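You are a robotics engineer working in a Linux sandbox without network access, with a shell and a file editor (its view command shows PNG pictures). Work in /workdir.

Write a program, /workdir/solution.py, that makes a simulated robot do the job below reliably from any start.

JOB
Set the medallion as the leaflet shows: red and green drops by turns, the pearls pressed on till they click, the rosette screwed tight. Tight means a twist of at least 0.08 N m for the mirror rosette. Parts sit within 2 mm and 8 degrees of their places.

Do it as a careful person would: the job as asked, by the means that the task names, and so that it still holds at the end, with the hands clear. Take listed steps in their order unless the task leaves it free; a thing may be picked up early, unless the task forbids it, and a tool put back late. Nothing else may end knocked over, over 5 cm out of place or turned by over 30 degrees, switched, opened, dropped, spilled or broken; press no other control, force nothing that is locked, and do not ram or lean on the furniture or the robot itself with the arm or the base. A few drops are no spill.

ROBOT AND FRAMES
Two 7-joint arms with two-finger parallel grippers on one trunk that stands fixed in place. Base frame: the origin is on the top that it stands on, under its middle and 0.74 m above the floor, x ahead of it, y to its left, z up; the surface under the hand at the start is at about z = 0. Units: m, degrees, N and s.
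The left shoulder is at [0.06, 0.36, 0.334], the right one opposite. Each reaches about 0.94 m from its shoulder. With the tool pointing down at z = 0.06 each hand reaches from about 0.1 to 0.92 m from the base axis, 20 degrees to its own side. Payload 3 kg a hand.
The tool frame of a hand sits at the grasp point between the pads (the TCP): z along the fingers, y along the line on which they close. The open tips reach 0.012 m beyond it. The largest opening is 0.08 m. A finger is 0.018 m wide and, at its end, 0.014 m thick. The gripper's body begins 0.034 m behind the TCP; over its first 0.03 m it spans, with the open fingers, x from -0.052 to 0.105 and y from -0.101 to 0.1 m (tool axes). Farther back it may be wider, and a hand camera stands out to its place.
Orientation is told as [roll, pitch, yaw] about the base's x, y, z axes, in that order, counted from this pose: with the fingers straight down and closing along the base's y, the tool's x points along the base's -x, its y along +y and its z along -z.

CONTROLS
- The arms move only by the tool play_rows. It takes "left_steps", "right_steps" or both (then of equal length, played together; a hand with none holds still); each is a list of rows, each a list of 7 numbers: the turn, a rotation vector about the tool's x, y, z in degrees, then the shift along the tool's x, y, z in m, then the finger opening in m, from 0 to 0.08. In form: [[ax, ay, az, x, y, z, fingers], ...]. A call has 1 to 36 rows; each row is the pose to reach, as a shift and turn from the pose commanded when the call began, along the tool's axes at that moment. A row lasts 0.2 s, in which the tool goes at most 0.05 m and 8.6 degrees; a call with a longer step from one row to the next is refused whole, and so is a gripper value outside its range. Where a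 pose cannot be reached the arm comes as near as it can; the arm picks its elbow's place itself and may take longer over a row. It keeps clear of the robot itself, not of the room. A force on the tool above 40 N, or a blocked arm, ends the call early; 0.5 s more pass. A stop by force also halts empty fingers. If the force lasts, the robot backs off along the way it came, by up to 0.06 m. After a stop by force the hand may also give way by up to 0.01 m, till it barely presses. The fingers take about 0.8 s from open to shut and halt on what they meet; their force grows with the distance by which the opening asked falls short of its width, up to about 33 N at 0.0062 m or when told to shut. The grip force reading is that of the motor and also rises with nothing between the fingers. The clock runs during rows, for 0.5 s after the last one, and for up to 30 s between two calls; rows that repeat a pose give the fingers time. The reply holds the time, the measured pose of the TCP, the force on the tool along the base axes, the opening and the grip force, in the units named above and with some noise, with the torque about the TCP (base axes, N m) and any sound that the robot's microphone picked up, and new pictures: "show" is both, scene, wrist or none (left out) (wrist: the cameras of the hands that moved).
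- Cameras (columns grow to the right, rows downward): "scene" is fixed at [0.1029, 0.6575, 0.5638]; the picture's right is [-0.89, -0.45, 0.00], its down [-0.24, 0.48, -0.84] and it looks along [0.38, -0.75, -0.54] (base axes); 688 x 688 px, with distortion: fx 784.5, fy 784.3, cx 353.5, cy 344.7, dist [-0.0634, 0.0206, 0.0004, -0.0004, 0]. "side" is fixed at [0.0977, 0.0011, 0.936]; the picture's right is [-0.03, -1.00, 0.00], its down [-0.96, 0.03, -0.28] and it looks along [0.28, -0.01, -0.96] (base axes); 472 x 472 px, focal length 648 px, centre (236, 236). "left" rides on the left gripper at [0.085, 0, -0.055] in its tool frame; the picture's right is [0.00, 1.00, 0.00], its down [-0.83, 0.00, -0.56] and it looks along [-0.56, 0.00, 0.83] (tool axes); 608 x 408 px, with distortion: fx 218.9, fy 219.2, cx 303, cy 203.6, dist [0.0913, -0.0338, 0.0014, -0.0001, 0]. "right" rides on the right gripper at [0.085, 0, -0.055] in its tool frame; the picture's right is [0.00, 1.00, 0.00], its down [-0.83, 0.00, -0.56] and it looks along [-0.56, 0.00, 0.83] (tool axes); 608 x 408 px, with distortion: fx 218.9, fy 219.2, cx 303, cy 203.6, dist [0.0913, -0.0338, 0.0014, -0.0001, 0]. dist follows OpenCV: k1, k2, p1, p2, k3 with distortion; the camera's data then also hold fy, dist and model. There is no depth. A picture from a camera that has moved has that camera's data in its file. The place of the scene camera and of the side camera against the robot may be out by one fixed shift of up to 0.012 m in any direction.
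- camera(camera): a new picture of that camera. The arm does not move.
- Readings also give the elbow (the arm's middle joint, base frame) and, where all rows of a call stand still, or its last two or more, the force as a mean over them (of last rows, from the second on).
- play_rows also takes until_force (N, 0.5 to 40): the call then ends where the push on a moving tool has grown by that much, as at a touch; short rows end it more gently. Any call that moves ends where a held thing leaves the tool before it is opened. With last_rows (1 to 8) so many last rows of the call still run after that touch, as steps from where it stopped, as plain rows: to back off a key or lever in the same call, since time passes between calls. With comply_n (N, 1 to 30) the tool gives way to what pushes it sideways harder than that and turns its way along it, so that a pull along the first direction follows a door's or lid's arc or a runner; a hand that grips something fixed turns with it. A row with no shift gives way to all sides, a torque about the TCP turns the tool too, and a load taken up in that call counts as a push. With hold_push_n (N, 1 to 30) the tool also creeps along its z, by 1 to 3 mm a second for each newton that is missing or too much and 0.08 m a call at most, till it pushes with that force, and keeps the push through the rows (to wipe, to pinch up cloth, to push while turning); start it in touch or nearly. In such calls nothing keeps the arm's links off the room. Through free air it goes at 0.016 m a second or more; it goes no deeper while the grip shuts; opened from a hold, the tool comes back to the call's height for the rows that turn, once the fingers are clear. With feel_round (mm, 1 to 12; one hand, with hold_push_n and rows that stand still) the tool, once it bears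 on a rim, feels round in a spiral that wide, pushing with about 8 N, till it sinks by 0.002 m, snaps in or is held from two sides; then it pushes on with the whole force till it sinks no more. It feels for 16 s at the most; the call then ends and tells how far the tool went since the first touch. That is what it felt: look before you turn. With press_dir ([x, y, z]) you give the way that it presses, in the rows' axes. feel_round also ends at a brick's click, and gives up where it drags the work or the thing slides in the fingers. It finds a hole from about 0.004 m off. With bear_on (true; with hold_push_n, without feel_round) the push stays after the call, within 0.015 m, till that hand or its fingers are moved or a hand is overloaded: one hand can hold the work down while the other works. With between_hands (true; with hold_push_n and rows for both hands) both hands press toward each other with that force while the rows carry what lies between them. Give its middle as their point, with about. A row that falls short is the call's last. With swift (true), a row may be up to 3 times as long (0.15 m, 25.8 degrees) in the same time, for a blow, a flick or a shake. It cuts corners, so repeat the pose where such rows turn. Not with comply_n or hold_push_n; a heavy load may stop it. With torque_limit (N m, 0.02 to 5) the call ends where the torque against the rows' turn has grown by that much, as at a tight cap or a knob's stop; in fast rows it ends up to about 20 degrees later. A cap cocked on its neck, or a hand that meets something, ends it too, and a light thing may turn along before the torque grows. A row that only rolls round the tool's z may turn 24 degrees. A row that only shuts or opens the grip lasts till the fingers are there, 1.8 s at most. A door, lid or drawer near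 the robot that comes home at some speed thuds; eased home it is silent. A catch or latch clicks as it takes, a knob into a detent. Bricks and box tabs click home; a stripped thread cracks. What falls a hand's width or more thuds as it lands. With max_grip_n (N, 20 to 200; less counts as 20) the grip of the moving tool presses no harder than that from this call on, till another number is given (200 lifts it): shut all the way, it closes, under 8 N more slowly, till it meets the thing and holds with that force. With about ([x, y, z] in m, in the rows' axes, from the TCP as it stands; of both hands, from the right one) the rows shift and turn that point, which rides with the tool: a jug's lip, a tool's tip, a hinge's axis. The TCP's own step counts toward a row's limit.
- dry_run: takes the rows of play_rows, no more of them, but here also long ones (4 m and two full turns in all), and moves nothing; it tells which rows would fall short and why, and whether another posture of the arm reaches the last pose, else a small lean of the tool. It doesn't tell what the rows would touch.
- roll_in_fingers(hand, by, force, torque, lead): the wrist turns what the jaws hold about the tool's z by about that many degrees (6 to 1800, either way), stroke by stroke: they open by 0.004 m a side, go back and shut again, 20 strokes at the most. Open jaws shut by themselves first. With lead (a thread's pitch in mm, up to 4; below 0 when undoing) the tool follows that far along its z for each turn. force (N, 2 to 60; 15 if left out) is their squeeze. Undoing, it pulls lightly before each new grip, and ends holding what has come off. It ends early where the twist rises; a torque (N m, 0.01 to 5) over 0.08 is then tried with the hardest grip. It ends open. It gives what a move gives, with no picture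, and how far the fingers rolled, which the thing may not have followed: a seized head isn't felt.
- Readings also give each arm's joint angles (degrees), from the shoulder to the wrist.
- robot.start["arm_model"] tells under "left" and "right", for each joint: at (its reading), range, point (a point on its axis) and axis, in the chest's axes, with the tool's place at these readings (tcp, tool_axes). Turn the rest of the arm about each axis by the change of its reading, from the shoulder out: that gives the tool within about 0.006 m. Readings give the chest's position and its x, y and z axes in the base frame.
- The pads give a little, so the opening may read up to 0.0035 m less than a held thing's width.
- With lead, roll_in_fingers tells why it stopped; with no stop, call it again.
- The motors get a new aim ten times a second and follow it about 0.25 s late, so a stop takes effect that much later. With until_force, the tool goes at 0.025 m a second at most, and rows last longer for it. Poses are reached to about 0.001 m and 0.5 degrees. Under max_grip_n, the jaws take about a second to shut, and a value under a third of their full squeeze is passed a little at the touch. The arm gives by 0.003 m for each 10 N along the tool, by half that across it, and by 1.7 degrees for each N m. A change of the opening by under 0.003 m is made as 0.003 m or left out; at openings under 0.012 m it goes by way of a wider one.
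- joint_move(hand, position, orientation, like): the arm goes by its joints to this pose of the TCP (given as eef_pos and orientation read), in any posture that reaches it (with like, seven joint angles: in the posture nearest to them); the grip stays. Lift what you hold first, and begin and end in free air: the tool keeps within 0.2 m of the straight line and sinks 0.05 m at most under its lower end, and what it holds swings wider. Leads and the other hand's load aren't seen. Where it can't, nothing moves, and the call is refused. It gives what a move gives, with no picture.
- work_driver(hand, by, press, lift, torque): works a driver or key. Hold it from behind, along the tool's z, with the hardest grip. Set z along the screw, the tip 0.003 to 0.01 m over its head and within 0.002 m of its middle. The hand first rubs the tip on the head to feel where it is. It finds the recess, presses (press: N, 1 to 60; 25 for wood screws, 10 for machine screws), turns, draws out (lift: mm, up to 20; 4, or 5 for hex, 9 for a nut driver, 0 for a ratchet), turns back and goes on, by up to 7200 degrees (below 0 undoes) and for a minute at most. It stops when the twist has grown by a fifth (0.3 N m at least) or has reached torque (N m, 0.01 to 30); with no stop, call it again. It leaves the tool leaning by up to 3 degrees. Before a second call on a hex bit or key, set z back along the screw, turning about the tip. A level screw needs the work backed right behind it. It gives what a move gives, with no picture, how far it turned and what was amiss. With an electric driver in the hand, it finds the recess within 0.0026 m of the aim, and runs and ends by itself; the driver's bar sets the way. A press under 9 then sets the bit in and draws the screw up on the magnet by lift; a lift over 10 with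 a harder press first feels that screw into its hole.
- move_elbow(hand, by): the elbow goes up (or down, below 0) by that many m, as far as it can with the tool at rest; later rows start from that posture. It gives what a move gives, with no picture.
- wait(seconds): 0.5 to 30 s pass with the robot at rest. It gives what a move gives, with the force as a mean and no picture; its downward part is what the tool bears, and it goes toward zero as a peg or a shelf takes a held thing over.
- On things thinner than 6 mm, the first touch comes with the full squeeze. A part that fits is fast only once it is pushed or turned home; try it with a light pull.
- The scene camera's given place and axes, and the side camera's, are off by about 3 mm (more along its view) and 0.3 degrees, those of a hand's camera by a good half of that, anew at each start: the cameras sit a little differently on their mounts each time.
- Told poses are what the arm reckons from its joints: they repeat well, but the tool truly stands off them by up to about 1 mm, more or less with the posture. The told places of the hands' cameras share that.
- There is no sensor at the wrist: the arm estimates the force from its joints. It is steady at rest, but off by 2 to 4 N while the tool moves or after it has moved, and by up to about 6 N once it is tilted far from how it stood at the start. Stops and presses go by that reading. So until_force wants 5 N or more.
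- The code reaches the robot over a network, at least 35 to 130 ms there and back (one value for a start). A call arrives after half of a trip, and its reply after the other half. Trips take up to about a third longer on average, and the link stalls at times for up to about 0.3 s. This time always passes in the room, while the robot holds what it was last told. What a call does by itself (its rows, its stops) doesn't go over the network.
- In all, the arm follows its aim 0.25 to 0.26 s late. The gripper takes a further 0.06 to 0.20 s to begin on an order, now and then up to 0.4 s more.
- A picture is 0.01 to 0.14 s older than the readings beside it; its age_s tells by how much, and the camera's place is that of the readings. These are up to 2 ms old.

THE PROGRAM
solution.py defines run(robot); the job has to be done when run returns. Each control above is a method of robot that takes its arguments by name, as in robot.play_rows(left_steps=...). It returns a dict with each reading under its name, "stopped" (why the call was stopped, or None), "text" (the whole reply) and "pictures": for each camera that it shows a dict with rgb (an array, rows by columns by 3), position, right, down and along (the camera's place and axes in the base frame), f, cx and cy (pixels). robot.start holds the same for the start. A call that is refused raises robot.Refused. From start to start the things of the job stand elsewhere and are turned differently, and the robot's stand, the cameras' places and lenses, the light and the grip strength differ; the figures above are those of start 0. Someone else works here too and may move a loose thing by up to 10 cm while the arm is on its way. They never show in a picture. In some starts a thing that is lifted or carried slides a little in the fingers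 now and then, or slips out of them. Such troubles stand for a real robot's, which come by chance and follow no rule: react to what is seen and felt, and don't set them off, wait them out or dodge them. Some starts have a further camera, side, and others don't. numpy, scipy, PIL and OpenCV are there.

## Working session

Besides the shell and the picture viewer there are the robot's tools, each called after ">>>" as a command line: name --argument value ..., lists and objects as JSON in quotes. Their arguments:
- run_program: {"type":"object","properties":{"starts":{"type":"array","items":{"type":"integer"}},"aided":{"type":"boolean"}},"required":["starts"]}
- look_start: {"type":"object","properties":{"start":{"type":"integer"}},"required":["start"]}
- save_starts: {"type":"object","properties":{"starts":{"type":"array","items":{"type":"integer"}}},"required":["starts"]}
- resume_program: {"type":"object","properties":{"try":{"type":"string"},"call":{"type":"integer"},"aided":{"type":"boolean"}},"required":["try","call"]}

Start 0 reads:
t: 0.0
left_eef_pos: [0.5502, 0.1621, 0.2693]
left_orientation: [0.0, 0.1, 0.1]
left_force: [0.0, 0.0, 0.0]
left_wrist_torque: [0.0, 0.0, 0.0]
left_width: 0.08
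left_grasp_force: 0.0
left_joint angles: [17.3, 1.0, 4.7, 127.1, -0.1, 51.9, 22.1]
left_elbow: [0.1421, 0.3271, 0.649]
right_eef_pos: [0.3665, -0.1857, 0.3343]
right_orientation: [0.0, 0.0, 0.1]
right_force: [0.0, 0.0, 0.0]
right_wrist_torque: [0.0, 0.0, 0.0]
right_width: 0.08
right_grasp_force: 0.0
right_joint angles: [22.7, -35.6, 6.4, 152.0, 4.1, 63.6, 26.0]
right_elbow: [-0.0519, -0.3969, 0.639]
chest position: [-0.0, 0.0001, 0.334]
chest axes: [[1.0, 0.0004, 0.0], [-0.0004, 1.0, 0.0], [0.0, 0.0, 1.0]]
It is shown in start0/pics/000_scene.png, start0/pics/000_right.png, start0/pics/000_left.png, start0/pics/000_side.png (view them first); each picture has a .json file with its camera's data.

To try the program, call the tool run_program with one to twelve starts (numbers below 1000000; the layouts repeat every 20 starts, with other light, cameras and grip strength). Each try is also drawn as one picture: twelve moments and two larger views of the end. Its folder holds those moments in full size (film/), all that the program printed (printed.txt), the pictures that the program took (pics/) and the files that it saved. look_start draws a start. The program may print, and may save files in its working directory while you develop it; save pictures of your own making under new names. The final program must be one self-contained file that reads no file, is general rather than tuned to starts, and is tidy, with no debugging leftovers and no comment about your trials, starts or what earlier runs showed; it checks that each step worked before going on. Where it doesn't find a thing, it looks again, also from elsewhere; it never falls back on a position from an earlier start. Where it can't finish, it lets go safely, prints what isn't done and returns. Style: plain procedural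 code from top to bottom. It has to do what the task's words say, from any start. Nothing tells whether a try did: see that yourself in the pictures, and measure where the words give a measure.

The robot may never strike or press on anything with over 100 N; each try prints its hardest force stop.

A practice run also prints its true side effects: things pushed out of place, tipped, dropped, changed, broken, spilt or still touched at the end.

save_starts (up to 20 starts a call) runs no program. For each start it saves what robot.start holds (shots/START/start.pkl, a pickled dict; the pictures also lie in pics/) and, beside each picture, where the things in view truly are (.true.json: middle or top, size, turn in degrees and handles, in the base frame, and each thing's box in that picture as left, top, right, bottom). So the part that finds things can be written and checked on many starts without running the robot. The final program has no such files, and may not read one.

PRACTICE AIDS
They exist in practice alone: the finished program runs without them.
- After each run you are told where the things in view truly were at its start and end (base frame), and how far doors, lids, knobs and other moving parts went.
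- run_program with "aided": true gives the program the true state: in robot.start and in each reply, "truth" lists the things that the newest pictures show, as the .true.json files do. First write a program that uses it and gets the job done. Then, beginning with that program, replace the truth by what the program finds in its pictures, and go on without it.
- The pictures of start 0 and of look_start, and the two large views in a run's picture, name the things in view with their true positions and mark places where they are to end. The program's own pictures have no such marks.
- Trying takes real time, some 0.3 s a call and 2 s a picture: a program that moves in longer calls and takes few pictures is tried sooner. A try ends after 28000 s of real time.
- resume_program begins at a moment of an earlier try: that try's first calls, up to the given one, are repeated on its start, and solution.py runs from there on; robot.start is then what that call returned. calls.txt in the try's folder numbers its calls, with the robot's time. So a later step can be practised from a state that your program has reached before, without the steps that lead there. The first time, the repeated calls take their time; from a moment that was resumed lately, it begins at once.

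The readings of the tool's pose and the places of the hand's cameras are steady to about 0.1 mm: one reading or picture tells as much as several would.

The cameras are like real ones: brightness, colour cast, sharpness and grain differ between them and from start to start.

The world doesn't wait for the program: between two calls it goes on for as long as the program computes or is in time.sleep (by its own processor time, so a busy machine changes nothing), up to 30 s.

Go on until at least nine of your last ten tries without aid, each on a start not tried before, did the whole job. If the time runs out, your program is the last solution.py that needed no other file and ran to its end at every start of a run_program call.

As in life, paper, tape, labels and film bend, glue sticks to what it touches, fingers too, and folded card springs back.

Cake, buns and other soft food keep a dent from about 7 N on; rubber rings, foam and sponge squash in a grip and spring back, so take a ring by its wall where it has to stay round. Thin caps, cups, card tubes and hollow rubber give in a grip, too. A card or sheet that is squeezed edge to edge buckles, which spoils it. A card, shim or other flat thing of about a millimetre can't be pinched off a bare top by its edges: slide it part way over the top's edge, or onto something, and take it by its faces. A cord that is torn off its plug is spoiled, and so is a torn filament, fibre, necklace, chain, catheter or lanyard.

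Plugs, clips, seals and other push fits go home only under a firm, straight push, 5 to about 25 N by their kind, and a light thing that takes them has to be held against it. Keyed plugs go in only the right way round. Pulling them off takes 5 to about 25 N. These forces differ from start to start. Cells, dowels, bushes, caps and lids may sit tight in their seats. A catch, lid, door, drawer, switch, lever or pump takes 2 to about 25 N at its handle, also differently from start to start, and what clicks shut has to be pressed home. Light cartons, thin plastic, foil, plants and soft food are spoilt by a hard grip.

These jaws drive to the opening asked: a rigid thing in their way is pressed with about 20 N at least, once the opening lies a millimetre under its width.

```bash
cd /workdir; ls -laR . | head -50; cat start0/pics/*.json
```

```text
.:
total 16
drwxr-xr-x  4 agent agent 4096 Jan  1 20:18 .
drwxr-xr-x 22 root  root  4096 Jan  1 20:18 ..
drwxr-xr-x  2 agent agent 4096 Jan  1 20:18 pics
drwxr-xr-x  3 agent agent 4096 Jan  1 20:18 start0

./pics:
total 8
drwxr-xr-x 2 agent agent 4096 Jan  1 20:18 .
drwxr-xr-x 4 agent agent 4096 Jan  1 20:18 ..

./start0:
total 12
drwxr-xr-x 3 agent agent 4096 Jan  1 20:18 .
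drwxr-xr-x 4 agent agent 4096 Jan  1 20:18 ..
drwxr-xr-x 2 agent agent 4096 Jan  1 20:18 pics

./start0/pics:
total 1820
drwxr-xr-x 2 agent agent   4096 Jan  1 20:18 .
drwxr-xr-x 3 agent agent   4096 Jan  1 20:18 ..
-rw-r--r-- 1 agent agent    275 Jan  1  1970 000_left.json
-rw-r--r-- 1 agent agent 355792 Jan  1  1970 000_left.png
-rw-r--r-- 1 agent agent    275 Jan  1  1970 000_right.json
-rw-r--r-- 1 agent agent 386928 Jan  1  1970 000_right.png
-rw-r--r-- 1 agent agent    278 Jan  1  1970 000_scene.json
-rw-r--r-- 1 agent agent 702933 Jan  1  1970 000_scene.png
-rw-r--r-- 1 agent agent    198 Jan  1  1970 000_side.json
-rw-r--r-- 1 agent agent 387470 Jan  1  1970 000_side.png
{"position": [0.4659, 0.1606, 0.3243], "right": [-0.0016, 1.0, -0.0008], "down": [0.8277, 0.0017, 0.5612], "along": [0.5612, 0.0002, -0.8277], "f": 218.9, "cx": 303.0, "cy": 203.6, "fy": 219.2, "dist": [0.0913, -0.0338, 0.0014, -0.0001, 0], "model": "radial", "age_s": 0.041}{"position": [0.2817, -0.1841, 0.3885], "right": [-0.0025, 1.0, -0.0022], "down": [0.827, 0.0033, 0.5621], "along": [0.5621, -0.0005, -0.827], "f": 218.9, "cx": 303.0, "cy": 203.6, "fy": 219.2, "dist": [0.0913, -0.0338, 0.0014, -0.0001, 0], "model": "radial", "age_s": 0.014}{"position": [0.1029, 0.6575, 0.5638], "right": [-0.8948, -0.4464, 0.0], "down": [-0.2407, 0.4826, -0.8421], "along": [0.3759, -0.7536, -0.5393], "f": 784.5, "cx": 353.5, "cy": 344.7, "fy": 784.3, "dist": [-0.0634, 0.0206, 0.0004, -0.0004, 0], "model": "radial", "age_s": 0.072}{"position": [0.0977, 0.0011, 0.936], "right": [-0.0264, -0.9997, 0.0], "down": [-0.9598, 0.0254, -0.2795], "along": [0.2794, -0.0074, -0.9602], "f": 648.4, "cx": 236.0, "cy": 236.0, "age_s": 0.072}
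```

View /workdir/start0/pics/000_scene.png

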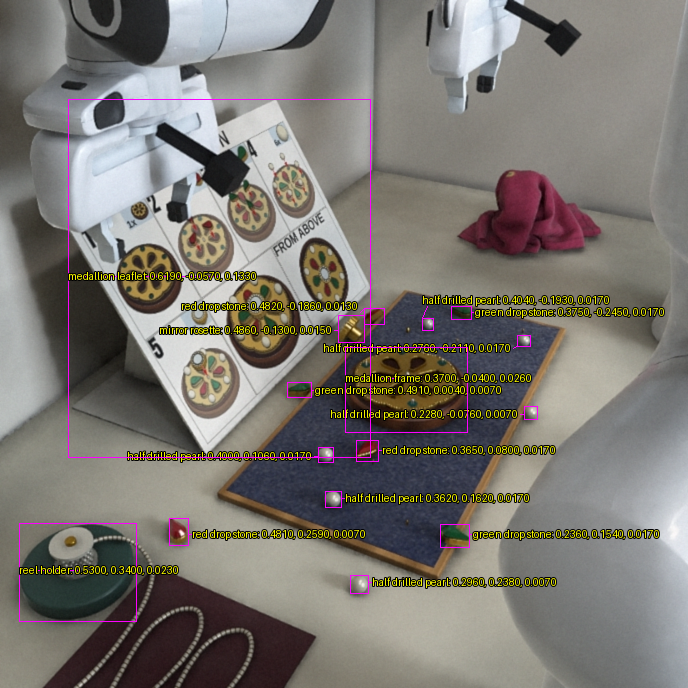

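View /workdir/start0/pics/000_right.png

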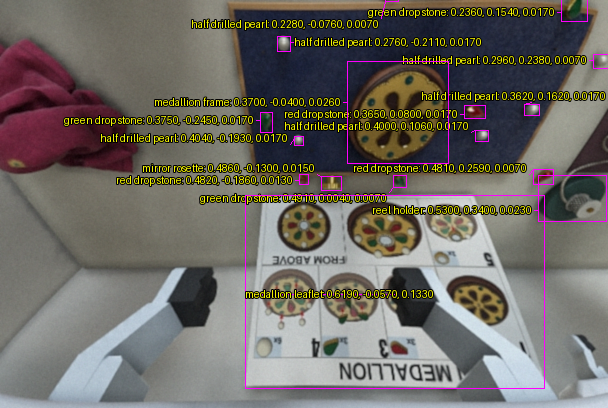

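View /workdir/start0/pics/000_left.png

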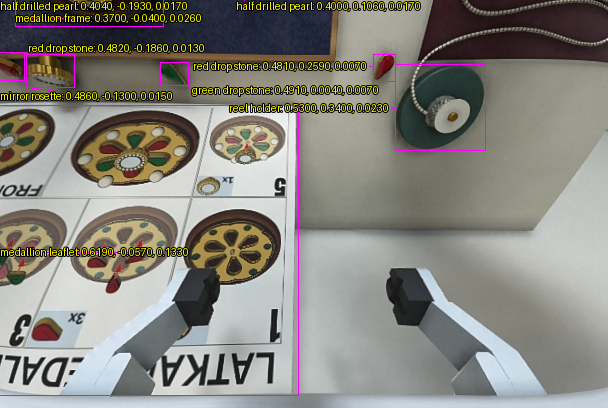

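View /workdir/start0/pics/000_side.png

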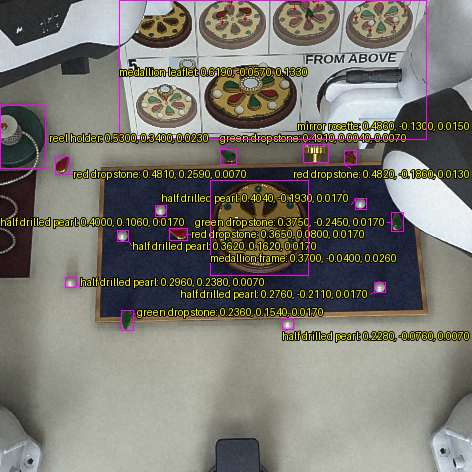

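>>> save_starts --starts '[0,1,2,3,4,5,6,7,8,9,10,11,12,13,14,15,16,17,18,19]'

```text
shots/0: start.pkl, pics/000_scene.true.json, pics/000_right.true.json, pics/000_left.true.json, pics/000_side.true.json
shots/1: start.pkl, pics/000_scene.true.json, pics/000_right.true.json, pics/000_left.true.json, pics/000_side.true.json
shots/2: start.pkl, pics/000_scene.true.json, pics/000_right.true.json, pics/000_left.true.json, pics/000_side.true.json
shots/3: start.pkl, pics/000_scene.true.json, pics/000_right.true.json, pics/000_left.true.json, pics/000_side.true.json
shots/4: start.pkl, pics/000_scene.true.json, pics/000_right.true.json, pics/000_left.true.json, pics/000_side.true.json
shots/5: start.pkl, pics/000_scene.true.json, pics/000_right.true.json, pics/000_left.true.json, pics/000_side.true.json
shots/6: start.pkl, pics/000_scene.true.json, pics/000_right.true.json, pics/000_left.true.json, pics/000_side.true.json
shots/7: start.pkl, pics/000_scene.true.json, pics/000_right.true.json, pics/000_left.true.json, pics/000_side.true.json
shots/8: start.pkl, pics/000_scene.true.json, pics/000_right.true.json, pics/000_left.true.json, pics/000_side.true.json
shots/9: start.pkl, pics/000_scene.true.json, pics/000_right.true.json, pics/000_left.true.json, pics/000_side.true.json
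shots/10: start.pkl, pics/000_scene.true.json, pics/000_right.true.json, pics/000_left.true.json, pics/000_side.true.json
shots/11: start.pkl, pics/000_scene.true.json, pics/000_right.true.json, pics/000_left.true.json, pics/000_side.true.json
shots/12: start.pkl, pics/000_scene.true.json, pics/000_right.true.json, pics/000_left.true.json, pics/000_side.true.json
shots/13: start.pkl, pics/000_scene.true.json, pics/000_right.true.json, pics/000_left.true.json, pics/000_side.true.json
shots/14: start.pkl, pics/000_scene.true.json, pics/000_right.true.json, pics/000_left.true.json, pics/000_side.true.json
shots/15: start.pkl, pics/000_scene.true.json, pics/000_right.true.json, pics/000_left.true.json, pics/000_side.true.json
shots/16: start.pkl, pics/000_scene.true.json, pics/000_right.true.json, pics/000_left.true.json, pics/000_side.true.json
shots/17: start.pkl, pics/000_scene.true.json, pics/000_right.true.json, pics/000_left.true.json, pics/000_side.true.json
shots/18: start.pkl, pics/000_scene.true.json, pics/000_right.true.json, pics/000_left.true.json, pics/000_side.true.json
shots/19: start.pkl, pics/000_scene.true.json, pics/000_right.true.json, pics/000_left.true.json, pics/000_side.true.json
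```

```bash
cd /workdir; nproc; free -g; python3 -V; python3 -c "import cv2,scipy,numpy;print(cv2.__version__,scipy.__version__,numpy.__version__)"; pip list 2>/dev/null
```

```text
2
               total        used        free      shared  buff/cache   available
Mem:               3           0           3           0           0           3
Swap:              0           0           0
Python 3.13.15
4.12.0 1.16.1 2.3.5
```

```bash
cd /workdir; ls shots/0 shots/0/pics; cat shots/0/pics/000_side.true.json; python3 -c "
import pickle
s=pickle.load(open('shots/0/start.pkl','rb'))
for k,v in s.items():
    if k=='pictures':
        for c,p in v.items(): print(c,{a:(b if a!='rgb' else b.shape) for a,b in p.items()})
    else: print(k,':',v)
"
```

```text
shots/0:
pics
start.pkl

shots/0/pics:
000_left.json
000_left.png
000_left.true.json
000_right.json
000_right.png
000_right.true.json
000_scene.json
000_scene.png
000_scene.true.json
000_side.json
000_side.png
000_side.true.json
{"time_s": 0.0, "things": [{"name": "red drop stone", "centre": [0.365, 0.08, 0.017], "size": [0.028, 0.017, 0.013], "yaw": -108.0, "tilt": 0, "foot_top_z": [0.01, 0.023], "box": [169, 228, 187, 240]}, {"name": "green drop stone", "centre": [0.236, 0.154, 0.017], "size": [0.028, 0.017, 0.013], "yaw": -5.0, "tilt": 0, "foot_top_z": [0.01, 0.023], "box": [121, 310, 133, 330]}, {"name": "red drop stone", "centre": [0.481, 0.259, 0.007], "size": [0.028, 0.017, 0.013], "yaw": 149.0, "tilt": 0, "foot_top_z": [0.0, 0.013], "box": [55, 156, 69, 174]}, {"name": "green drop stone", "centre": [0.491, 0.004, 0.007], "size": [0.028, 0.017, 0.013], "yaw": -130.0, "tilt": 0, "foot_top_z": [0.0, 0.013], "box": [220, 149, 236, 164]}, {"name": "red drop stone", "centre": [0.482, -0.186, 0.013], "size": [0.028, 0.017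, 0.013], "yaw": 22.0, "tilt": 39, "foot_top_z": [-0.002, 0.028], "box": [344, 150, 356, 164]}, {"name": "green drop stone", "centre": [0.375, -0.245, 0.017], "size": [0.028, 0.017, 0.013], "yaw": 179.0, "tilt": 0, "foot_top_z": [0.01, 0.023], "box": [391, 212, 403, 231]}, {"name": "half drilled pearl", "centre": [0.362, 0.162, 0.017], "size": [0.016, 0.016, 0.014], "yaw": 72.0, "tilt": 0, "foot_top_z": [0.01, 0.024], "box": [117, 230, 128, 241]}, {"name": "half drilled pearl", "centre": [0.4, 0.106, 0.017], "size": [0.016, 0.016, 0.014], "yaw": 6.0, "tilt": 0, "foot_top_z": [0.01, 0.024], "box": [155, 205, 166, 216]}, {"name": "half drilled pearl", "centre": [0.296, 0.238, 0.007], "size": [0.016, 0.016, 0.014], "yaw": -54.0, "tilt": 0, "foot_top_z": [0.0, 0.014], "box": [65, 277, 76, 287]}, {"name": "half drilled pearl", "centre": [0.404, -0.193, 0.017], "size": [0.016, 0.016, 0.014], "yaw": -30.0, "tilt": 0, "foot_top_z": [0.01, 0.024], "box": [355, 198, 366, 209]}, {"name": "half drilled pearl", "centre": [0.276, -0.211, 0.017], "size": [0.016, 0.016, 0.014], "yaw": 148.0, "tilt": 0, "foot_top_z": [0.01, 0.024], "box": [374, 282, 385, 292]}, {"name": "half drilled pearl", "centre": [0.228, -0.076, 0.007], "size": [0.016, 0.016, 0.014], "yaw": -87.0, "tilt": 82, "foot_top_z": [-0.004, 0.018], "box": [282, 318, 293, 329]}, {"name": "mirror rosette", "centre": [0.486, -0.13, 0.015], "size": [0.037, 0.037, 0.024], "yaw": 14.0, "tilt": 62, "foot_top_z": [-0.009, 0.039], "box": [303, 144, 328, 162]}, {"name": "medallion leaflet", "centre": [0.619, -0.057, 0.133], "size": [0.42, 0.193, 0.265], "yaw": -90.0, "tilt": 0, "foot_top_z": [0.0, 0.265], "box": [119, 0, 426, 139]}, {"name": "reel holder", "centre": [0.53, 0.34, 0.023], "size": [0.1, 0.1, 0.046], "yaw": -90.0, "tilt":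 0, "foot_top_z": [0.0, 0.046], "box": [0, 105, 45, 168]}, {"name": "medallion frame", "centre": [0.37, -0.04, 0.026], "size": [0.144, 0.144, 0.032], "yaw": -90.0, "tilt": 0, "foot_top_z": [0.01, 0.042], "box": [210, 180, 308, 275]}]}stopped : None
text : t: 0.0
left_eef_pos: [0.5502, 0.1621, 0.2693]
left_orientation: [0.0, 0.1, 0.1]
left_force: [0.0, 0.0, 0.0]
left_wrist_torque: [0.0, 0.0, 0.0]
left_width: 0.08
left_grasp_force: 0.0
left_joint angles: [17.3, 1.0, 4.7, 127.1, -0.1, 51.9, 22.1]
left_elbow: [0.1421, 0.3271, 0.649]
right_eef_pos: [0.3665, -0.1857, 0.3343]
right_orientation: [0.0, 0.0, 0.1]
right_force: [0.0, 0.0, 0.0]
right_wrist_torque: [0.0, 0.0, 0.0]
right_width: 0.08
right_grasp_force: 0.0
right_joint angles: [22.7, -35.6, 6.4, 152.0, 4.1, 63.6, 26.0]
right_elbow: [-0.0519, -0.3969, 0.639]
chest position: [-0.0, 0.0001, 0.334]
chest axes: [[1.0, 0.0004, 0.0], [-0.0004, 1.0, 0.0], [0.0, 0.0, 1.0]]
t : 0.0
left_eef_pos : [0.5502, 0.1621, 0.2693]
left_orientation : [0.0, 0.1, 0.1]
left_force : [0.0, 0.0, 0.0]
left_wrist_torque : [0.0, 0.0, 0.0]
left_width : 0.08
left_grasp_force : 0.0
left_joint angles : [17.3, 1.0, 4.7, 127.1, -0.1, 51.9, 22.1]
left_elbow : [0.1421, 0.3271, 0.649]
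right_eef_pos : [0.3665, -0.1857, 0.3343]
right_orientation : [0.0, 0.0, 0.1]
right_force : [0.0, 0.0, 0.0]
right_wrist_torque : [0.0, 0.0, 0.0]
right_width : 0.08
right_grasp_force : 0.0
right_joint angles : [22.7, -35.6, 6.4, 152.0, 4.1, 63.6, 26.0]
right_elbow : [-0.0519, -0.3969, 0.639]
chest position : [-0.0, 0.0001, 0.334]
chest axes : [[1.0, 0.0004, 0.0], [-0.0004, 1.0, 0.0], [0.0, 0.0, 1.0]]
scene {'position': array([0.1029, 0.6575, 0.5638]), 'right': array([-0.8948, -0.4464,  0.    ]), 'down': array([-0.2407,  0.4826, -0.8421]), 'along': array([ 0.3759, -0.7536, -0.5393]), 'f': 784.5, 'cx': 353.5, 'cy': 344.7, 'fy': 784.3, 'dist': array([-0.0634,  0.0206,  0.0004, -0.0004,  0.    ]), 'model': 'radial', 'age_s': 0.072, 'rgb': (688, 688, 3)}
right {'position': array([ 0.2817, -0.1841,  0.3885]), 'right': array([-0.0025,  1.    , -0.0022]), 'down': array([0.827 , 0.0033, 0.5621]), 'along': array([ 5.621e-01, -5.000e-04, -8.270e-01]), 'f': 218.9, 'cx': 303.0, 'cy': 203.6, 'fy': 219.2, 'dist': array([ 0.0913, -0.0338,  0.0014, -0.0001,  0.    ]), 'model': 'radial', 'age_s': 0.014, 'rgb': (408, 608, 3)}
left {'position': array([0.4659, 0.1606, 0.3243]), 'right': array([-1.6e-03,  1.0e+00, -8.0e-04]), 'down': array([0.8277, 0.0017, 0.5612]), 'along': array([ 5.612e-01,  2.000e-04, -8.277e-01]), 'f': 218.9, 'cx': 303.0, 'cy': 203.6, 'fy': 219.2, 'dist': array([ 0.0913, -0.0338,  0.0014, -0.0001,  0.    ]), 'model': 'radial', 'age_s': 0.041, 'rgb': (408, 608, 3)}
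side {'position': array([0.0977, 0.0011, 0.936 ]), 'right': array([-0.0264, -0.9997,  0.    ]), 'down': array([-0.9598,  0.0254, -0.2795]), 'along': array([ 0.2794, -0.0074, -0.9602]), 'f': 648.4, 'cx': 236.0, 'cy': 236.0, 'age_s': 0.072, 'rgb': (472, 472, 3)}
arm_model : {'left': {'at': [17.34, 1.0, 4.69, 127.12, -0.11, 51.95, 22.14], 'range': [[-164.0, 164.0], [-99.0, 99.0], [-164.0, 164.0], [6.0, 174.0], [-164.0, 164.0], [-33.0, 179.0], [-209.0, 119.0]], 'point': [[0.06, 0.36, 0.0], [0.06, 0.36, 0.0], [0.0653, 0.3584, 0.316], [0.1417, 0.3274, 0.3146], [0.4689, 0.1948, 0.1424], [0.4689, 0.1948, 0.1424], [0.5503, 0.1617, 0.0353]], 'axis': [[0.0, 0.0, -1.0], [0.2981, 0.9545, 0.0], [-0.0166, 0.0052, -0.9998], [0.3751, 0.927, -0.0014], [-0.729, 0.2959, 0.6173], [0.3762, 0.9265, 0.0001], [0.001, -0.0005, 1.0]], 'slides': [False, False, False, False, False, False, False], 'tcp': [0.5502, 0.1618, -0.0647], 'tool_axes': [[-1.0, -0.0007, 0.001], [-0.0007, 1.0, 0.0005], [-0.001, 0.0005, -1.0]]}, 'right': {'at': [22.72, -35.65, 6.41, 152.0, 4.11, 63.55, 26.04], 'range': [[-164.0, 164.0], [-99.0, 99.0], [-164.0, 164.0], [6.0, 174.0], [-164.0, 164.0], [-33.0, 179.0], [-209.0, 119.0]], 'point': [[0.06, -0.36, 0.0], [0.06, -0.36, 0.0], [-0.1099, -0.4311, 0.2568], [-0.052, -0.3969, 0.3046], [0.2871, -0.2243, 0.2072], [0.2871, -0.2243, 0.2072], [0.3662, -0.1857, 0.1002]], 'axis': [[0.0, 0.0, 1.0], [-0.3863, 0.9224, 0.0], [-0.5375, -0.2251, 0.8126], [-0.4675, 0.8816, -0.065], [0.8041, 0.3936, -0.4455], [-0.44, 0.898, -0.0009], [0.0002, -0.0009, -1.0]], 'slides': [False, False, False, False, False, False, False], 'tcp': [0.3662, -0.1857, 0.0002], 'tool_axes': [[-1.0, -0.0011, -0.0002], [-0.0011, 1.0, -0.0009], [0.0002, -0.0009, -1.0]]}}
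```

```bash
cd /workdir; mkdir -p dev v; cat > dev/lst.py <<'E'
import json,glob,pickle,sys
for s in map(int,sys.argv[1:]):
    T={}
    cams=[]
    for f in sorted(glob.glob(f'shots/{s}/pics/*.true.json')):
        cams.append(f.split('_')[-1].split('.')[0])
        for t in json.load(open(f))['things']:
            T[(t['name'],tuple(t['centre']))]=t
    st=pickle.load(open(f'shots/{s}/start.pkl','rb'))
    print('==',s,cams,st['left_eef_pos'],st['right_eef_pos'],st['chest position'])
    for k in sorted(T):
        t=T[k]; print('  ',t['name'],t['centre'],t['size'],t['yaw'],t['tilt'],t['foot_top_z'],{a:b for a,b in t.items() if a not in('name','centre','size','yaw','tilt','foot_top_z','box')} or '')
E
python3 dev/lst.py 0 1 2 3 4 5 6 7 8 9
```

```text
== 0 ['left', 'right', 'scene', 'side'] [0.5502, 0.1621, 0.2693] [0.3665, -0.1857, 0.3343] [-0.0, 0.0001, 0.334]
   green drop stone [0.236, 0.154, 0.017] [0.028, 0.017, 0.013] -5.0 0 [0.01, 0.023] 
   green drop stone [0.375, -0.245, 0.017] [0.028, 0.017, 0.013] 179.0 0 [0.01, 0.023] 
   green drop stone [0.491, 0.004, 0.007] [0.028, 0.017, 0.013] -130.0 0 [0.0, 0.013] 
   half drilled pearl [0.228, -0.076, 0.007] [0.016, 0.016, 0.014] -87.0 82 [-0.004, 0.018] 
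   half drilled pearl [0.276, -0.211, 0.017] [0.016, 0.016, 0.014] 148.0 0 [0.01, 0.024] 
   half drilled pearl [0.296, 0.238, 0.007] [0.016, 0.016, 0.014] -54.0 0 [0.0, 0.014] 
   half drilled pearl [0.362, 0.162, 0.017] [0.016, 0.016, 0.014] 72.0 0 [0.01, 0.024] 
   half drilled pearl [0.4, 0.106, 0.017] [0.016, 0.016, 0.014] 6.0 0 [0.01, 0.024] 
   half drilled pearl [0.404, -0.193, 0.017] [0.016, 0.016, 0.014] -30.0 0 [0.01, 0.024] 
   medallion frame [0.37, -0.04, 0.026] [0.144, 0.144, 0.032] -90.0 0 [0.01, 0.042] 
   medallion leaflet [0.619, -0.057, 0.133] [0.42, 0.193, 0.265] -90.0 0 [0.0, 0.265] 
   mirror rosette [0.486, -0.13, 0.015] [0.037, 0.037, 0.024] 14.0 62 [-0.009, 0.039] 
   red drop stone [0.365, 0.08, 0.017] [0.028, 0.017, 0.013] -108.0 0 [0.01, 0.023] 
   red drop stone [0.481, 0.259, 0.007] [0.028, 0.017, 0.013] 149.0 0 [0.0, 0.013] 
   red drop stone [0.482, -0.186, 0.013] [0.028, 0.017, 0.013] 22.0 39 [-0.002, 0.028] 
   reel holder [0.53, 0.34, 0.023] [0.1, 0.1, 0.046] -90.0 0 [0.0, 0.046] 
== 1 ['left', 'right', 'scene', 'side'] [0.5293, 0.1924, 0.2849] [0.5212, -0.2623, 0.3194] [-0.0001, 0.0, 0.334]
   green drop stone [0.323, -0.242, 0.011] [0.028, 0.017, 0.013] -92.0 27 [-0.002, 0.024] 
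   green drop stone [0.463, -0.097, 0.017] [0.028, 0.017, 0.013] 6.0 0 [0.01, 0.023] 
   green drop stone [0.499, 0.051, 0.007] [0.028, 0.017, 0.013] 115.0 90 [-0.006, 0.019] 
   half drilled pearl [0.215, 0.219, 0.007] [0.016, 0.016, 0.014] 50.0 0 [0.0, 0.014] 
   half drilled pearl [0.241, -0.082, 0.017] [0.016, 0.016, 0.014] 23.0 0 [0.01, 0.024] 
   half drilled pearl [0.283, -0.24, 0.007] [0.016, 0.016, 0.014] 17.0 0 [0.0, 0.014] 
   half drilled pearl [0.338, -0.15, 0.017] [0.016, 0.016, 0.014] -139.0 0 [0.01, 0.024] 
   half drilled pearl [0.35, 0.205, 0.017] [0.016, 0.016, 0.014] 90.0 0 [0.01, 0.024] 
   half drilled pearl [0.363, 0.122, 0.017] [0.016, 0.016, 0.014] -98.0 0 [0.01, 0.024] 
   medallion frame [0.37, 0.01, 0.026] [0.144, 0.144, 0.032] -90.0 0 [0.01, 0.042] 
   medallion leaflet [0.615, -0.015, 0.133] [0.42, 0.193, 0.265] -92.0 0 [0.0, 0.265] 
   mirror rosette [0.47, -0.146, 0.022] [0.037, 0.037, 0.024] 7.0 0 [0.01, 0.034] 
   red drop stone [0.224, -0.02, 0.012] [0.028, 0.017, 0.013] -177.0 28 [-0.001, 0.024] 
   red drop stone [0.41, 0.202, 0.017] [0.028, 0.017, 0.013] -20.0 0 [0.01, 0.023] 
   red drop stone [0.473, -0.044, 0.017] [0.028, 0.017, 0.013] -23.0 0 [0.01, 0.023] 
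   reel holder [0.53, 0.39, 0.023] [0.1, 0.1, 0.046] -90.0 0 [0.0, 0.046] 
== 2 ['left', 'right', 'scene', 'side'] [0.3765, 0.1637, 0.3438] [0.5207, -0.2467, 0.3028] [0.0002, 0.0001, 0.3338]
   blue setting board [0.355, -0.04, 0.009] [0.48, 0.24, 0.017] -90.0 0 [0.0, 0.017] 
   green drop stone [0.375, -0.157, 0.017] [0.028, 0.017, 0.013] 150.0 0 [0.01, 0.023] 
   green drop stone [0.459, -0.323, 0.007] [0.028, 0.017, 0.013] -127.0 0 [0.0, 0.013] 
   green drop stone [0.489, -0.041, 0.007] [0.028, 0.017, 0.013] 100.0 0 [0.0, 0.013] 
   half drilled pearl [0.256, -0.107, 0.017] [0.016, 0.016, 0.014] 14.0 0 [0.01, 0.024] 
   half drilled pearl [0.293, 0.126, 0.017] [0.016, 0.016, 0.014] -172.0 0 [0.01, 0.024] 
   half drilled pearl [0.324, -0.308, 0.007] [0.016, 0.016, 0.014] 113.0 0 [0.0, 0.014] 
   half drilled pearl [0.36, 0.168, 0.017] [0.016, 0.016, 0.014] 161.0 0 [0.01, 0.024] 
   half drilled pearl [0.398, 0.067, 0.017] [0.016, 0.016, 0.014] -65.0 0 [0.01, 0.024] 
   half drilled pearl [0.423, -0.141, 0.017] [0.016, 0.016, 0.014] -81.0 0 [0.01, 0.024] 
   medallion frame [0.37, -0.04, 0.026] [0.144, 0.144, 0.032] -90.0 0 [0.01, 0.042] 
   medallion leaflet [0.621, -0.155, 0.133] [0.42, 0.193, 0.265] -91.0 0 [0.0, 0.265] 
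   mirror rosette [0.474, -0.126, 0.022] [0.037, 0.037, 0.024] 90.0 0 [0.01, 0.034] 
   red drop stone [0.288, -0.176, 0.017] [0.028, 0.017, 0.013] 170.0 0 [0.01, 0.023] 
   red drop stone [0.412, -0.201, 0.017] [0.028, 0.017, 0.013] -132.0 0 [0.01, 0.023] 
   red drop stone [0.483, 0.073, 0.012] [0.028, 0.017, 0.013] 10.0 33 [-0.001, 0.026] 
== 3 ['left', 'right', 'scene', 'side'] [0.3713, 0.1752, 0.3562] [0.5309, -0.2209, 0.2964] [-0.0, -0.0001, 0.3339]
   blue setting board [0.355, -0.04, 0.009] [0.48, 0.24, 0.017] -90.0 0 [0.0, 0.017] 
   green drop stone [0.304, 0.067, 0.017] [0.028, 0.017, 0.013] 3.0 0 [0.01, 0.023] 
   green drop stone [0.482, -0.103, 0.012] [0.028, 0.017, 0.013] -49.0 43 [-0.003, 0.028] 
   green drop stone [0.488, 0.032, 0.007] [0.028, 0.017, 0.013] 39.0 0 [0.0, 0.013] 
   half drilled pearl [0.193, 0.197, 0.007] [0.016, 0.016, 0.014] -114.0 73 [-0.004, 0.019] 
   half drilled pearl [0.219, -0.12, 0.007] [0.016, 0.016, 0.014] -51.0 0 [0.0, 0.014] 
   half drilled pearl [0.247, -0.29, 0.007] [0.016, 0.016, 0.014] -42.0 0 [0.0, 0.014] 
   half drilled pearl [0.339, -0.165, 0.017] [0.016, 0.016, 0.014] 110.0 0 [0.01, 0.024] 
   half drilled pearl [0.35, 0.155, 0.017] [0.016, 0.016, 0.014] 90.0 0 [0.01, 0.024] 
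   half drilled pearl [0.352, 0.09, 0.017] [0.016, 0.016, 0.014] 90.0 0 [0.01, 0.024] 
   medallion frame [0.37, -0.04, 0.026] [0.144, 0.144, 0.032] -90.0 0 [0.01, 0.042] 
   medallion leaflet [0.625, -0.031, 0.133] [0.42, 0.193, 0.265] -91.0 0 [0.0, 0.265] 
   mirror rosette [0.402, -0.202, 0.022] [0.037, 0.037, 0.024] 148.0 0 [0.01, 0.034] 
   red drop stone [0.286, 0.116, 0.017] [0.028, 0.017, 0.013] -167.0 0 [0.01, 0.023] 
   red drop stone [0.412, 0.119, 0.017] [0.028, 0.017, 0.013] 155.0 0 [0.01, 0.023] 
   red drop stone [0.487, -0.183, 0.012] [0.028, 0.017, 0.013] 162.0 28 [-0.002, 0.025] 
== 4 ['left', 'right', 'scene', 'side'] [0.3783, 0.161, 0.343] [0.3841, -0.1459, 0.3432] [0.0, 0.0, 0.3341]
   blue setting board [0.355, -0.04, 0.009] [0.48, 0.24, 0.017] -90.0 0 [0.0, 0.017] 
   green drop stone [0.241, -0.18, 0.017] [0.028, 0.017, 0.013] -121.0 0 [0.01, 0.023] 
   green drop stone [0.381, -0.258, 0.017] [0.028, 0.017, 0.013] -27.0 0 [0.01, 0.023] 
   green drop stone [0.493, 0.138, 0.007] [0.028, 0.017, 0.013] 171.0 0 [0.0, 0.013] 
   half drilled pearl [0.225, -0.077, 0.007] [0.016, 0.016, 0.014] -109.0 0 [0.0, 0.014] 
   half drilled pearl [0.306, 0.212, 0.007] [0.016, 0.016, 0.014] 95.0 0 [0.0, 0.014] 
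   half drilled pearl [0.328, -0.292, 0.007] [0.016, 0.016, 0.014] 164.0 0 [0.0, 0.014] 
   half drilled pearl [0.352, 0.09, 0.017] [0.016, 0.016, 0.014] 90.0 0 [0.01, 0.024] 
   half drilled pearl [0.388, -0.198, 0.017] [0.016, 0.016, 0.014] 107.0 0 [0.01, 0.024] 
   half drilled pearl [0.416, 0.114, 0.017] [0.016, 0.016, 0.014] 150.0 0 [0.01, 0.024] 
   medallion frame [0.37, -0.04, 0.026] [0.144, 0.144, 0.032] -90.0 0 [0.01, 0.042] 
   medallion leaflet [0.627, -0.068, 0.133] [0.42, 0.193, 0.265] -89.0 0 [0.0, 0.265] 
   mirror rosette [0.486, -0.163, 0.015] [0.037, 0.037, 0.024] 19.0 62 [-0.009, 0.039] 
   red drop stone [0.248, 0.09, 0.017] [0.028, 0.017, 0.013] -3.0 0 [0.01, 0.023] 
   red drop stone [0.34, 0.145, 0.017] [0.028, 0.017, 0.013] -150.0 0 [0.01, 0.023] 
   red drop stone [0.398, -0.149, 0.017] [0.028, 0.017, 0.013] -160.0 0 [0.01, 0.023] 
== 5 ['left', 'right', 'scene', 'side'] [0.5765, 0.293, 0.2863] [0.3781, -0.1592, 0.3296] [-0.0001, -0.0, 0.3341]
   blue setting board [0.355, -0.04, 0.009] [0.48, 0.24, 0.017] -90.0 0 [0.0, 0.017] 
   green drop stone [0.372, -0.322, 0.007] [0.028, 0.017, 0.013] -71.0 0 [0.0, 0.013] 
   green drop stone [0.463, 0.087, 0.017] [0.028, 0.017, 0.013] 50.0 0 [0.01, 0.023] 
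   green drop stone [0.491, -0.162, 0.007] [0.028, 0.017, 0.013] 91.0 0 [0.0, 0.013] 
   half drilled pearl [0.271, 0.182, 0.017] [0.016, 0.016, 0.014] 33.0 0 [0.01, 0.024] 
   half drilled pearl [0.275, -0.127, 0.017] [0.016, 0.016, 0.014] 62.0 0 [0.01, 0.024] 
   half drilled pearl [0.278, -0.301, 0.007] [0.016, 0.016, 0.014] 65.0 0 [0.0, 0.014] 
   half drilled pearl [0.352, 0.09, 0.017] [0.016, 0.016, 0.014] 90.0 0 [0.01, 0.024] 
   half drilled pearl [0.359, -0.145, 0.017] [0.016, 0.016, 0.014] 42.0 0 [0.01, 0.024] 
   half drilled pearl [0.398, 0.171, 0.017] [0.016, 0.016, 0.014] -129.0 0 [0.01, 0.024] 
   medallion frame [0.37, -0.04, 0.026] [0.144, 0.144, 0.032] -90.0 0 [0.01, 0.042] 
   mirror rosette [0.467, -0.227, 0.022] [0.037, 0.037, 0.024] 60.0 0 [0.01, 0.034] 
   red drop stone [0.219, 0.146, 0.007] [0.028, 0.017, 0.013] 98.0 0 [0.0, 0.013] 
   red drop stone [0.392, -0.244, 0.017] [0.028, 0.017, 0.013] 164.0 0 [0.01, 0.023] 
   red drop stone [0.396, 0.086, 0.017] [0.028, 0.017, 0.013] -5.0 0 [0.01, 0.023] 
   reel holder [0.53, 0.34, 0.023] [0.1, 0.1, 0.046] -90.0 0 [0.0, 0.046] 
== 6 ['left', 'right', 'scene', 'side'] [0.4966, 0.3053, 0.3083] [0.5424, -0.1098, 0.2685] [0.0001, -0.0001, 0.3341]
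   green drop stone [0.345, -0.143, 0.017] [0.028, 0.017, 0.013] 30.0 0 [0.01, 0.023] 
   green drop stone [0.419, -0.164, 0.017] [0.028, 0.017, 0.013] -165.0 0 [0.01, 0.023] 
   green drop stone [0.49, -0.002, 0.007] [0.028, 0.017, 0.013] 69.0 0 [0.0, 0.013] 
   half drilled pearl [0.239, -0.205, 0.007] [0.016, 0.016, 0.014] 7.0 0 [0.0, 0.014] 
   half drilled pearl [0.272, 0.033, 0.017] [0.016, 0.016, 0.014] -158.0 0 [0.01, 0.024] 
   half drilled pearl [0.278, 0.187, 0.017] [0.016, 0.016, 0.014] -82.0 0 [0.01, 0.024] 
   half drilled pearl [0.351, 0.224, 0.017] [0.016, 0.016, 0.014] -167.0 0 [0.01, 0.024] 
   half drilled pearl [0.368, -0.07, 0.017] [0.016, 0.016, 0.014] 102.0 0 [0.01, 0.024] 
   half drilled pearl [0.409, 0.171, 0.017] [0.016, 0.016, 0.014] 142.0 0 [0.01, 0.024] 
   medallion frame [0.37, 0.06, 0.026] [0.144, 0.144, 0.032] -90.0 0 [0.01, 0.042] 
   medallion leaflet [0.623, 0.058, 0.133] [0.42, 0.193, 0.265] -90.0 0 [0.0, 0.265] 
   mirror rosette [0.486, -0.124, 0.015] [0.037, 0.037, 0.024] 134.0 62 [-0.013, 0.042] 
   red drop stone [0.43, 0.347, 0.007] [0.028, 0.017, 0.013] -115.0 0 [0.0, 0.013] 
   red drop stone [0.457, -0.053, 0.017] [0.028, 0.017, 0.013] 56.0 0 [0.01, 0.023] 
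   red drop stone [0.483, 0.201, 0.012] [0.028, 0.017, 0.013] 178.0 32 [-0.001, 0.026] 
   reel holder [0.53, 0.44, 0.023] [0.1, 0.1, 0.046] -90.0 0 [0.0, 0.046] 
== 7 ['left', 'right', 'scene', 'side'] [0.523, 0.1997, 0.2616] [0.4997, -0.1882, 0.2848] [-0.0001, 0.0002, 0.3338]
   green drop stone [0.377, -0.312, 0.007] [0.028, 0.017, 0.013] 173.0 0 [0.0, 0.013] 
   green drop stone [0.486, -0.058, 0.007] [0.028, 0.017, 0.013] -94.0 90 [-0.006, 0.019] 
   green drop stone [0.493, 0.162, 0.007] [0.028, 0.017, 0.013] -86.0 90 [-0.006, 0.019] 
   half drilled pearl [0.216, -0.254, 0.007] [0.016, 0.016, 0.014] -121.0 0 [0.0, 0.014] 
   half drilled pearl [0.246, -0.107, 0.017] [0.016, 0.016, 0.014] 123.0 0 [0.01, 0.024] 
   half drilled pearl [0.253, 0.163, 0.017] [0.016, 0.016, 0.014] 147.0 0 [0.01, 0.024] 
   half drilled pearl [0.336, 0.158, 0.017] [0.016, 0.016, 0.014] 3.0 0 [0.01, 0.024] 
   half drilled pearl [0.357, -0.134, 0.017] [0.016, 0.016, 0.014] 94.0 0 [0.01, 0.024] 
   half drilled pearl [0.377, 0.098, 0.017] [0.016, 0.016, 0.014] -171.0 0 [0.01, 0.024] 
   medallion frame [0.37, -0.04, 0.026] [0.144, 0.144, 0.032] -90.0 0 [0.01, 0.042] 
   medallion leaflet [0.619, -0.033, 0.133] [0.42, 0.193, 0.265] -92.0 0 [0.0, 0.265] 
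   mirror rosette [0.445, -0.187, 0.022] [0.037, 0.037, 0.024] -164.0 0 [0.01, 0.034] 
   red drop stone [0.396, 0.252, 0.007] [0.028, 0.017, 0.013] 151.0 0 [0.0, 0.013] 
   red drop stone [0.422, 0.102, 0.017] [0.028, 0.017, 0.013] 133.0 0 [0.01, 0.023] 
   red drop stone [0.482, -0.251, 0.013] [0.028, 0.017, 0.013] 0.0 36 [-0.001, 0.026] 
   reel holder [0.53, 0.34, 0.023] [0.1, 0.1, 0.046] -90.0 0 [0.0, 0.046] 
== 8 ['left', 'right', 'scene', 'side'] [0.6186, 0.2433, 0.2772] [0.3715, -0.1761, 0.3485] [0.0, 0.0, 0.334]
   green drop stone [0.262, 0.028, 0.017] [0.028, 0.017, 0.013] -48.0 0 [0.01, 0.023] 
   green drop stone [0.345, -0.243, 0.017] [0.028, 0.017, 0.013] 30.0 0 [0.01, 0.023] 
   green drop stone [0.394, 0.062, 0.017] [0.028, 0.017, 0.013] -62.0 0 [0.01, 0.023] 
   half drilled pearl [0.227, 0.148, 0.007] [0.016, 0.016, 0.014] 159.0 0 [0.0, 0.014] 
   half drilled pearl [0.242, -0.09, 0.017] [0.016, 0.016, 0.014] 0.0 0 [0.01, 0.024] 
   half drilled pearl [0.29, -0.254, 0.017] [0.016, 0.016, 0.014] -149.0 0 [0.01, 0.024] 
   half drilled pearl [0.357, -0.192, 0.017] [0.016, 0.016, 0.014] 90.0 0 [0.01, 0.024] 
   half drilled pearl [0.361, 0.151, 0.017] [0.016, 0.016, 0.014] 135.0 0 [0.01, 0.024] 
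   half drilled pearl [0.365, 0.118, 0.017] [0.016, 0.016, 0.014] -172.0 0 [0.01, 0.024] 
   medallion frame [0.37, -0.04, 0.026] [0.144, 0.144, 0.032] -90.0 0 [0.01, 0.042] 
   medallion leaflet [0.627, -0.013, 0.133] [0.42, 0.193, 0.265] -89.0 0 [0.0, 0.265] 
   mirror rosette [0.486, -0.187, 0.015] [0.037, 0.037, 0.024] 103.0 62 [-0.013, 0.042] 
   red drop stone [0.338, 0.226, 0.007] [0.028, 0.017, 0.013] 51.0 0 [0.0, 0.013] 
   red drop stone [0.437, 0.146, 0.017] [0.028, 0.017, 0.013] 4.0 0 [0.01, 0.023] 
   red drop stone [0.5, -0.246, 0.007] [0.028, 0.017, 0.013] 101.0 180 [0.0, 0.013] 
   reel holder [0.53, 0.34, 0.023] [0.1, 0.1, 0.046] -90.0 0 [0.0, 0.046] 
== 9 ['left', 'right', 'scene', 'side'] [0.5388, 0.1542, 0.2921] [0.3984, -0.2768, 0.3358] [0.0001, -0.0001, 0.3341]
   green drop stone [0.369, -0.333, 0.007] [0.028, 0.017, 0.013] 139.0 0 [0.0, 0.013] 
   green drop stone [0.449, -0.241, 0.017] [0.028, 0.017, 0.013] -164.0 0 [0.01, 0.023] 
   green drop stone [0.482, -0.105, 0.013] [0.028, 0.017, 0.013] -3.0 36 [-0.001, 0.027] 
   half drilled pearl [0.217, -0.063, 0.007] [0.016, 0.016, 0.014] 60.0 143 [-0.005, 0.019] 
   half drilled pearl [0.257, 0.182, 0.017] [0.016, 0.016, 0.014] -93.0 0 [0.01, 0.024] 
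   half drilled pearl [0.289, -0.306, 0.007] [0.016, 0.016, 0.014] 121.0 0 [0.0, 0.014] 
   half drilled pearl [0.341, -0.188, 0.017] [0.016, 0.016, 0.014] -13.0 0 [0.01, 0.024] 
   half drilled pearl [0.35, 0.155, 0.017] [0.016, 0.016, 0.014] 90.0 0 [0.01, 0.024] 
   half drilled pearl [0.352, 0.09, 0.017] [0.016, 0.016, 0.014] 90.0 0 [0.01, 0.024] 
   medallion frame [0.37, -0.04, 0.026] [0.144, 0.144, 0.032] -90.0 0 [0.01, 0.042] 
   medallion leaflet [0.62, -0.028, 0.133] [0.42, 0.193, 0.265] -88.0 0 [0.0, 0.265] 
   mirror rosette [0.409, -0.183, 0.022] [0.037, 0.037, 0.024] 178.0 0 [0.01, 0.034] 
   red drop stone [0.3, -0.156, 0.017] [0.028, 0.017, 0.013] 55.0 0 [0.01, 0.023] 
   red drop stone [0.402, -0.241, 0.017] [0.028, 0.017, 0.013] 49.0 0 [0.01, 0.023] 
   red drop stone [0.467, 0.094, 0.017] [0.028, 0.017, 0.013] 60.0 0 [0.01, 0.023] 
   reel holder [0.53, 0.34, 0.023] [0.1, 0.1, 0.046] -90.0 0 [0.0, 0.046] 
```

```bash
cd /workdir; python3 -c "
import cv2,numpy as np
for g in range(2):
  ims=[cv2.resize(cv2.imread(f'shots/{s}/pics/000_side.png'),(472,472)) for s in range(g*10,g*10+10)]
  ims+= [np.zeros_like(ims[0])]*2
  cv2.imwrite(f'v/side{g}.png',np.vstack([np.hstack(ims[i*4:i*4+4]) for i in range(3)]))
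"
```

```text
(no output)
```

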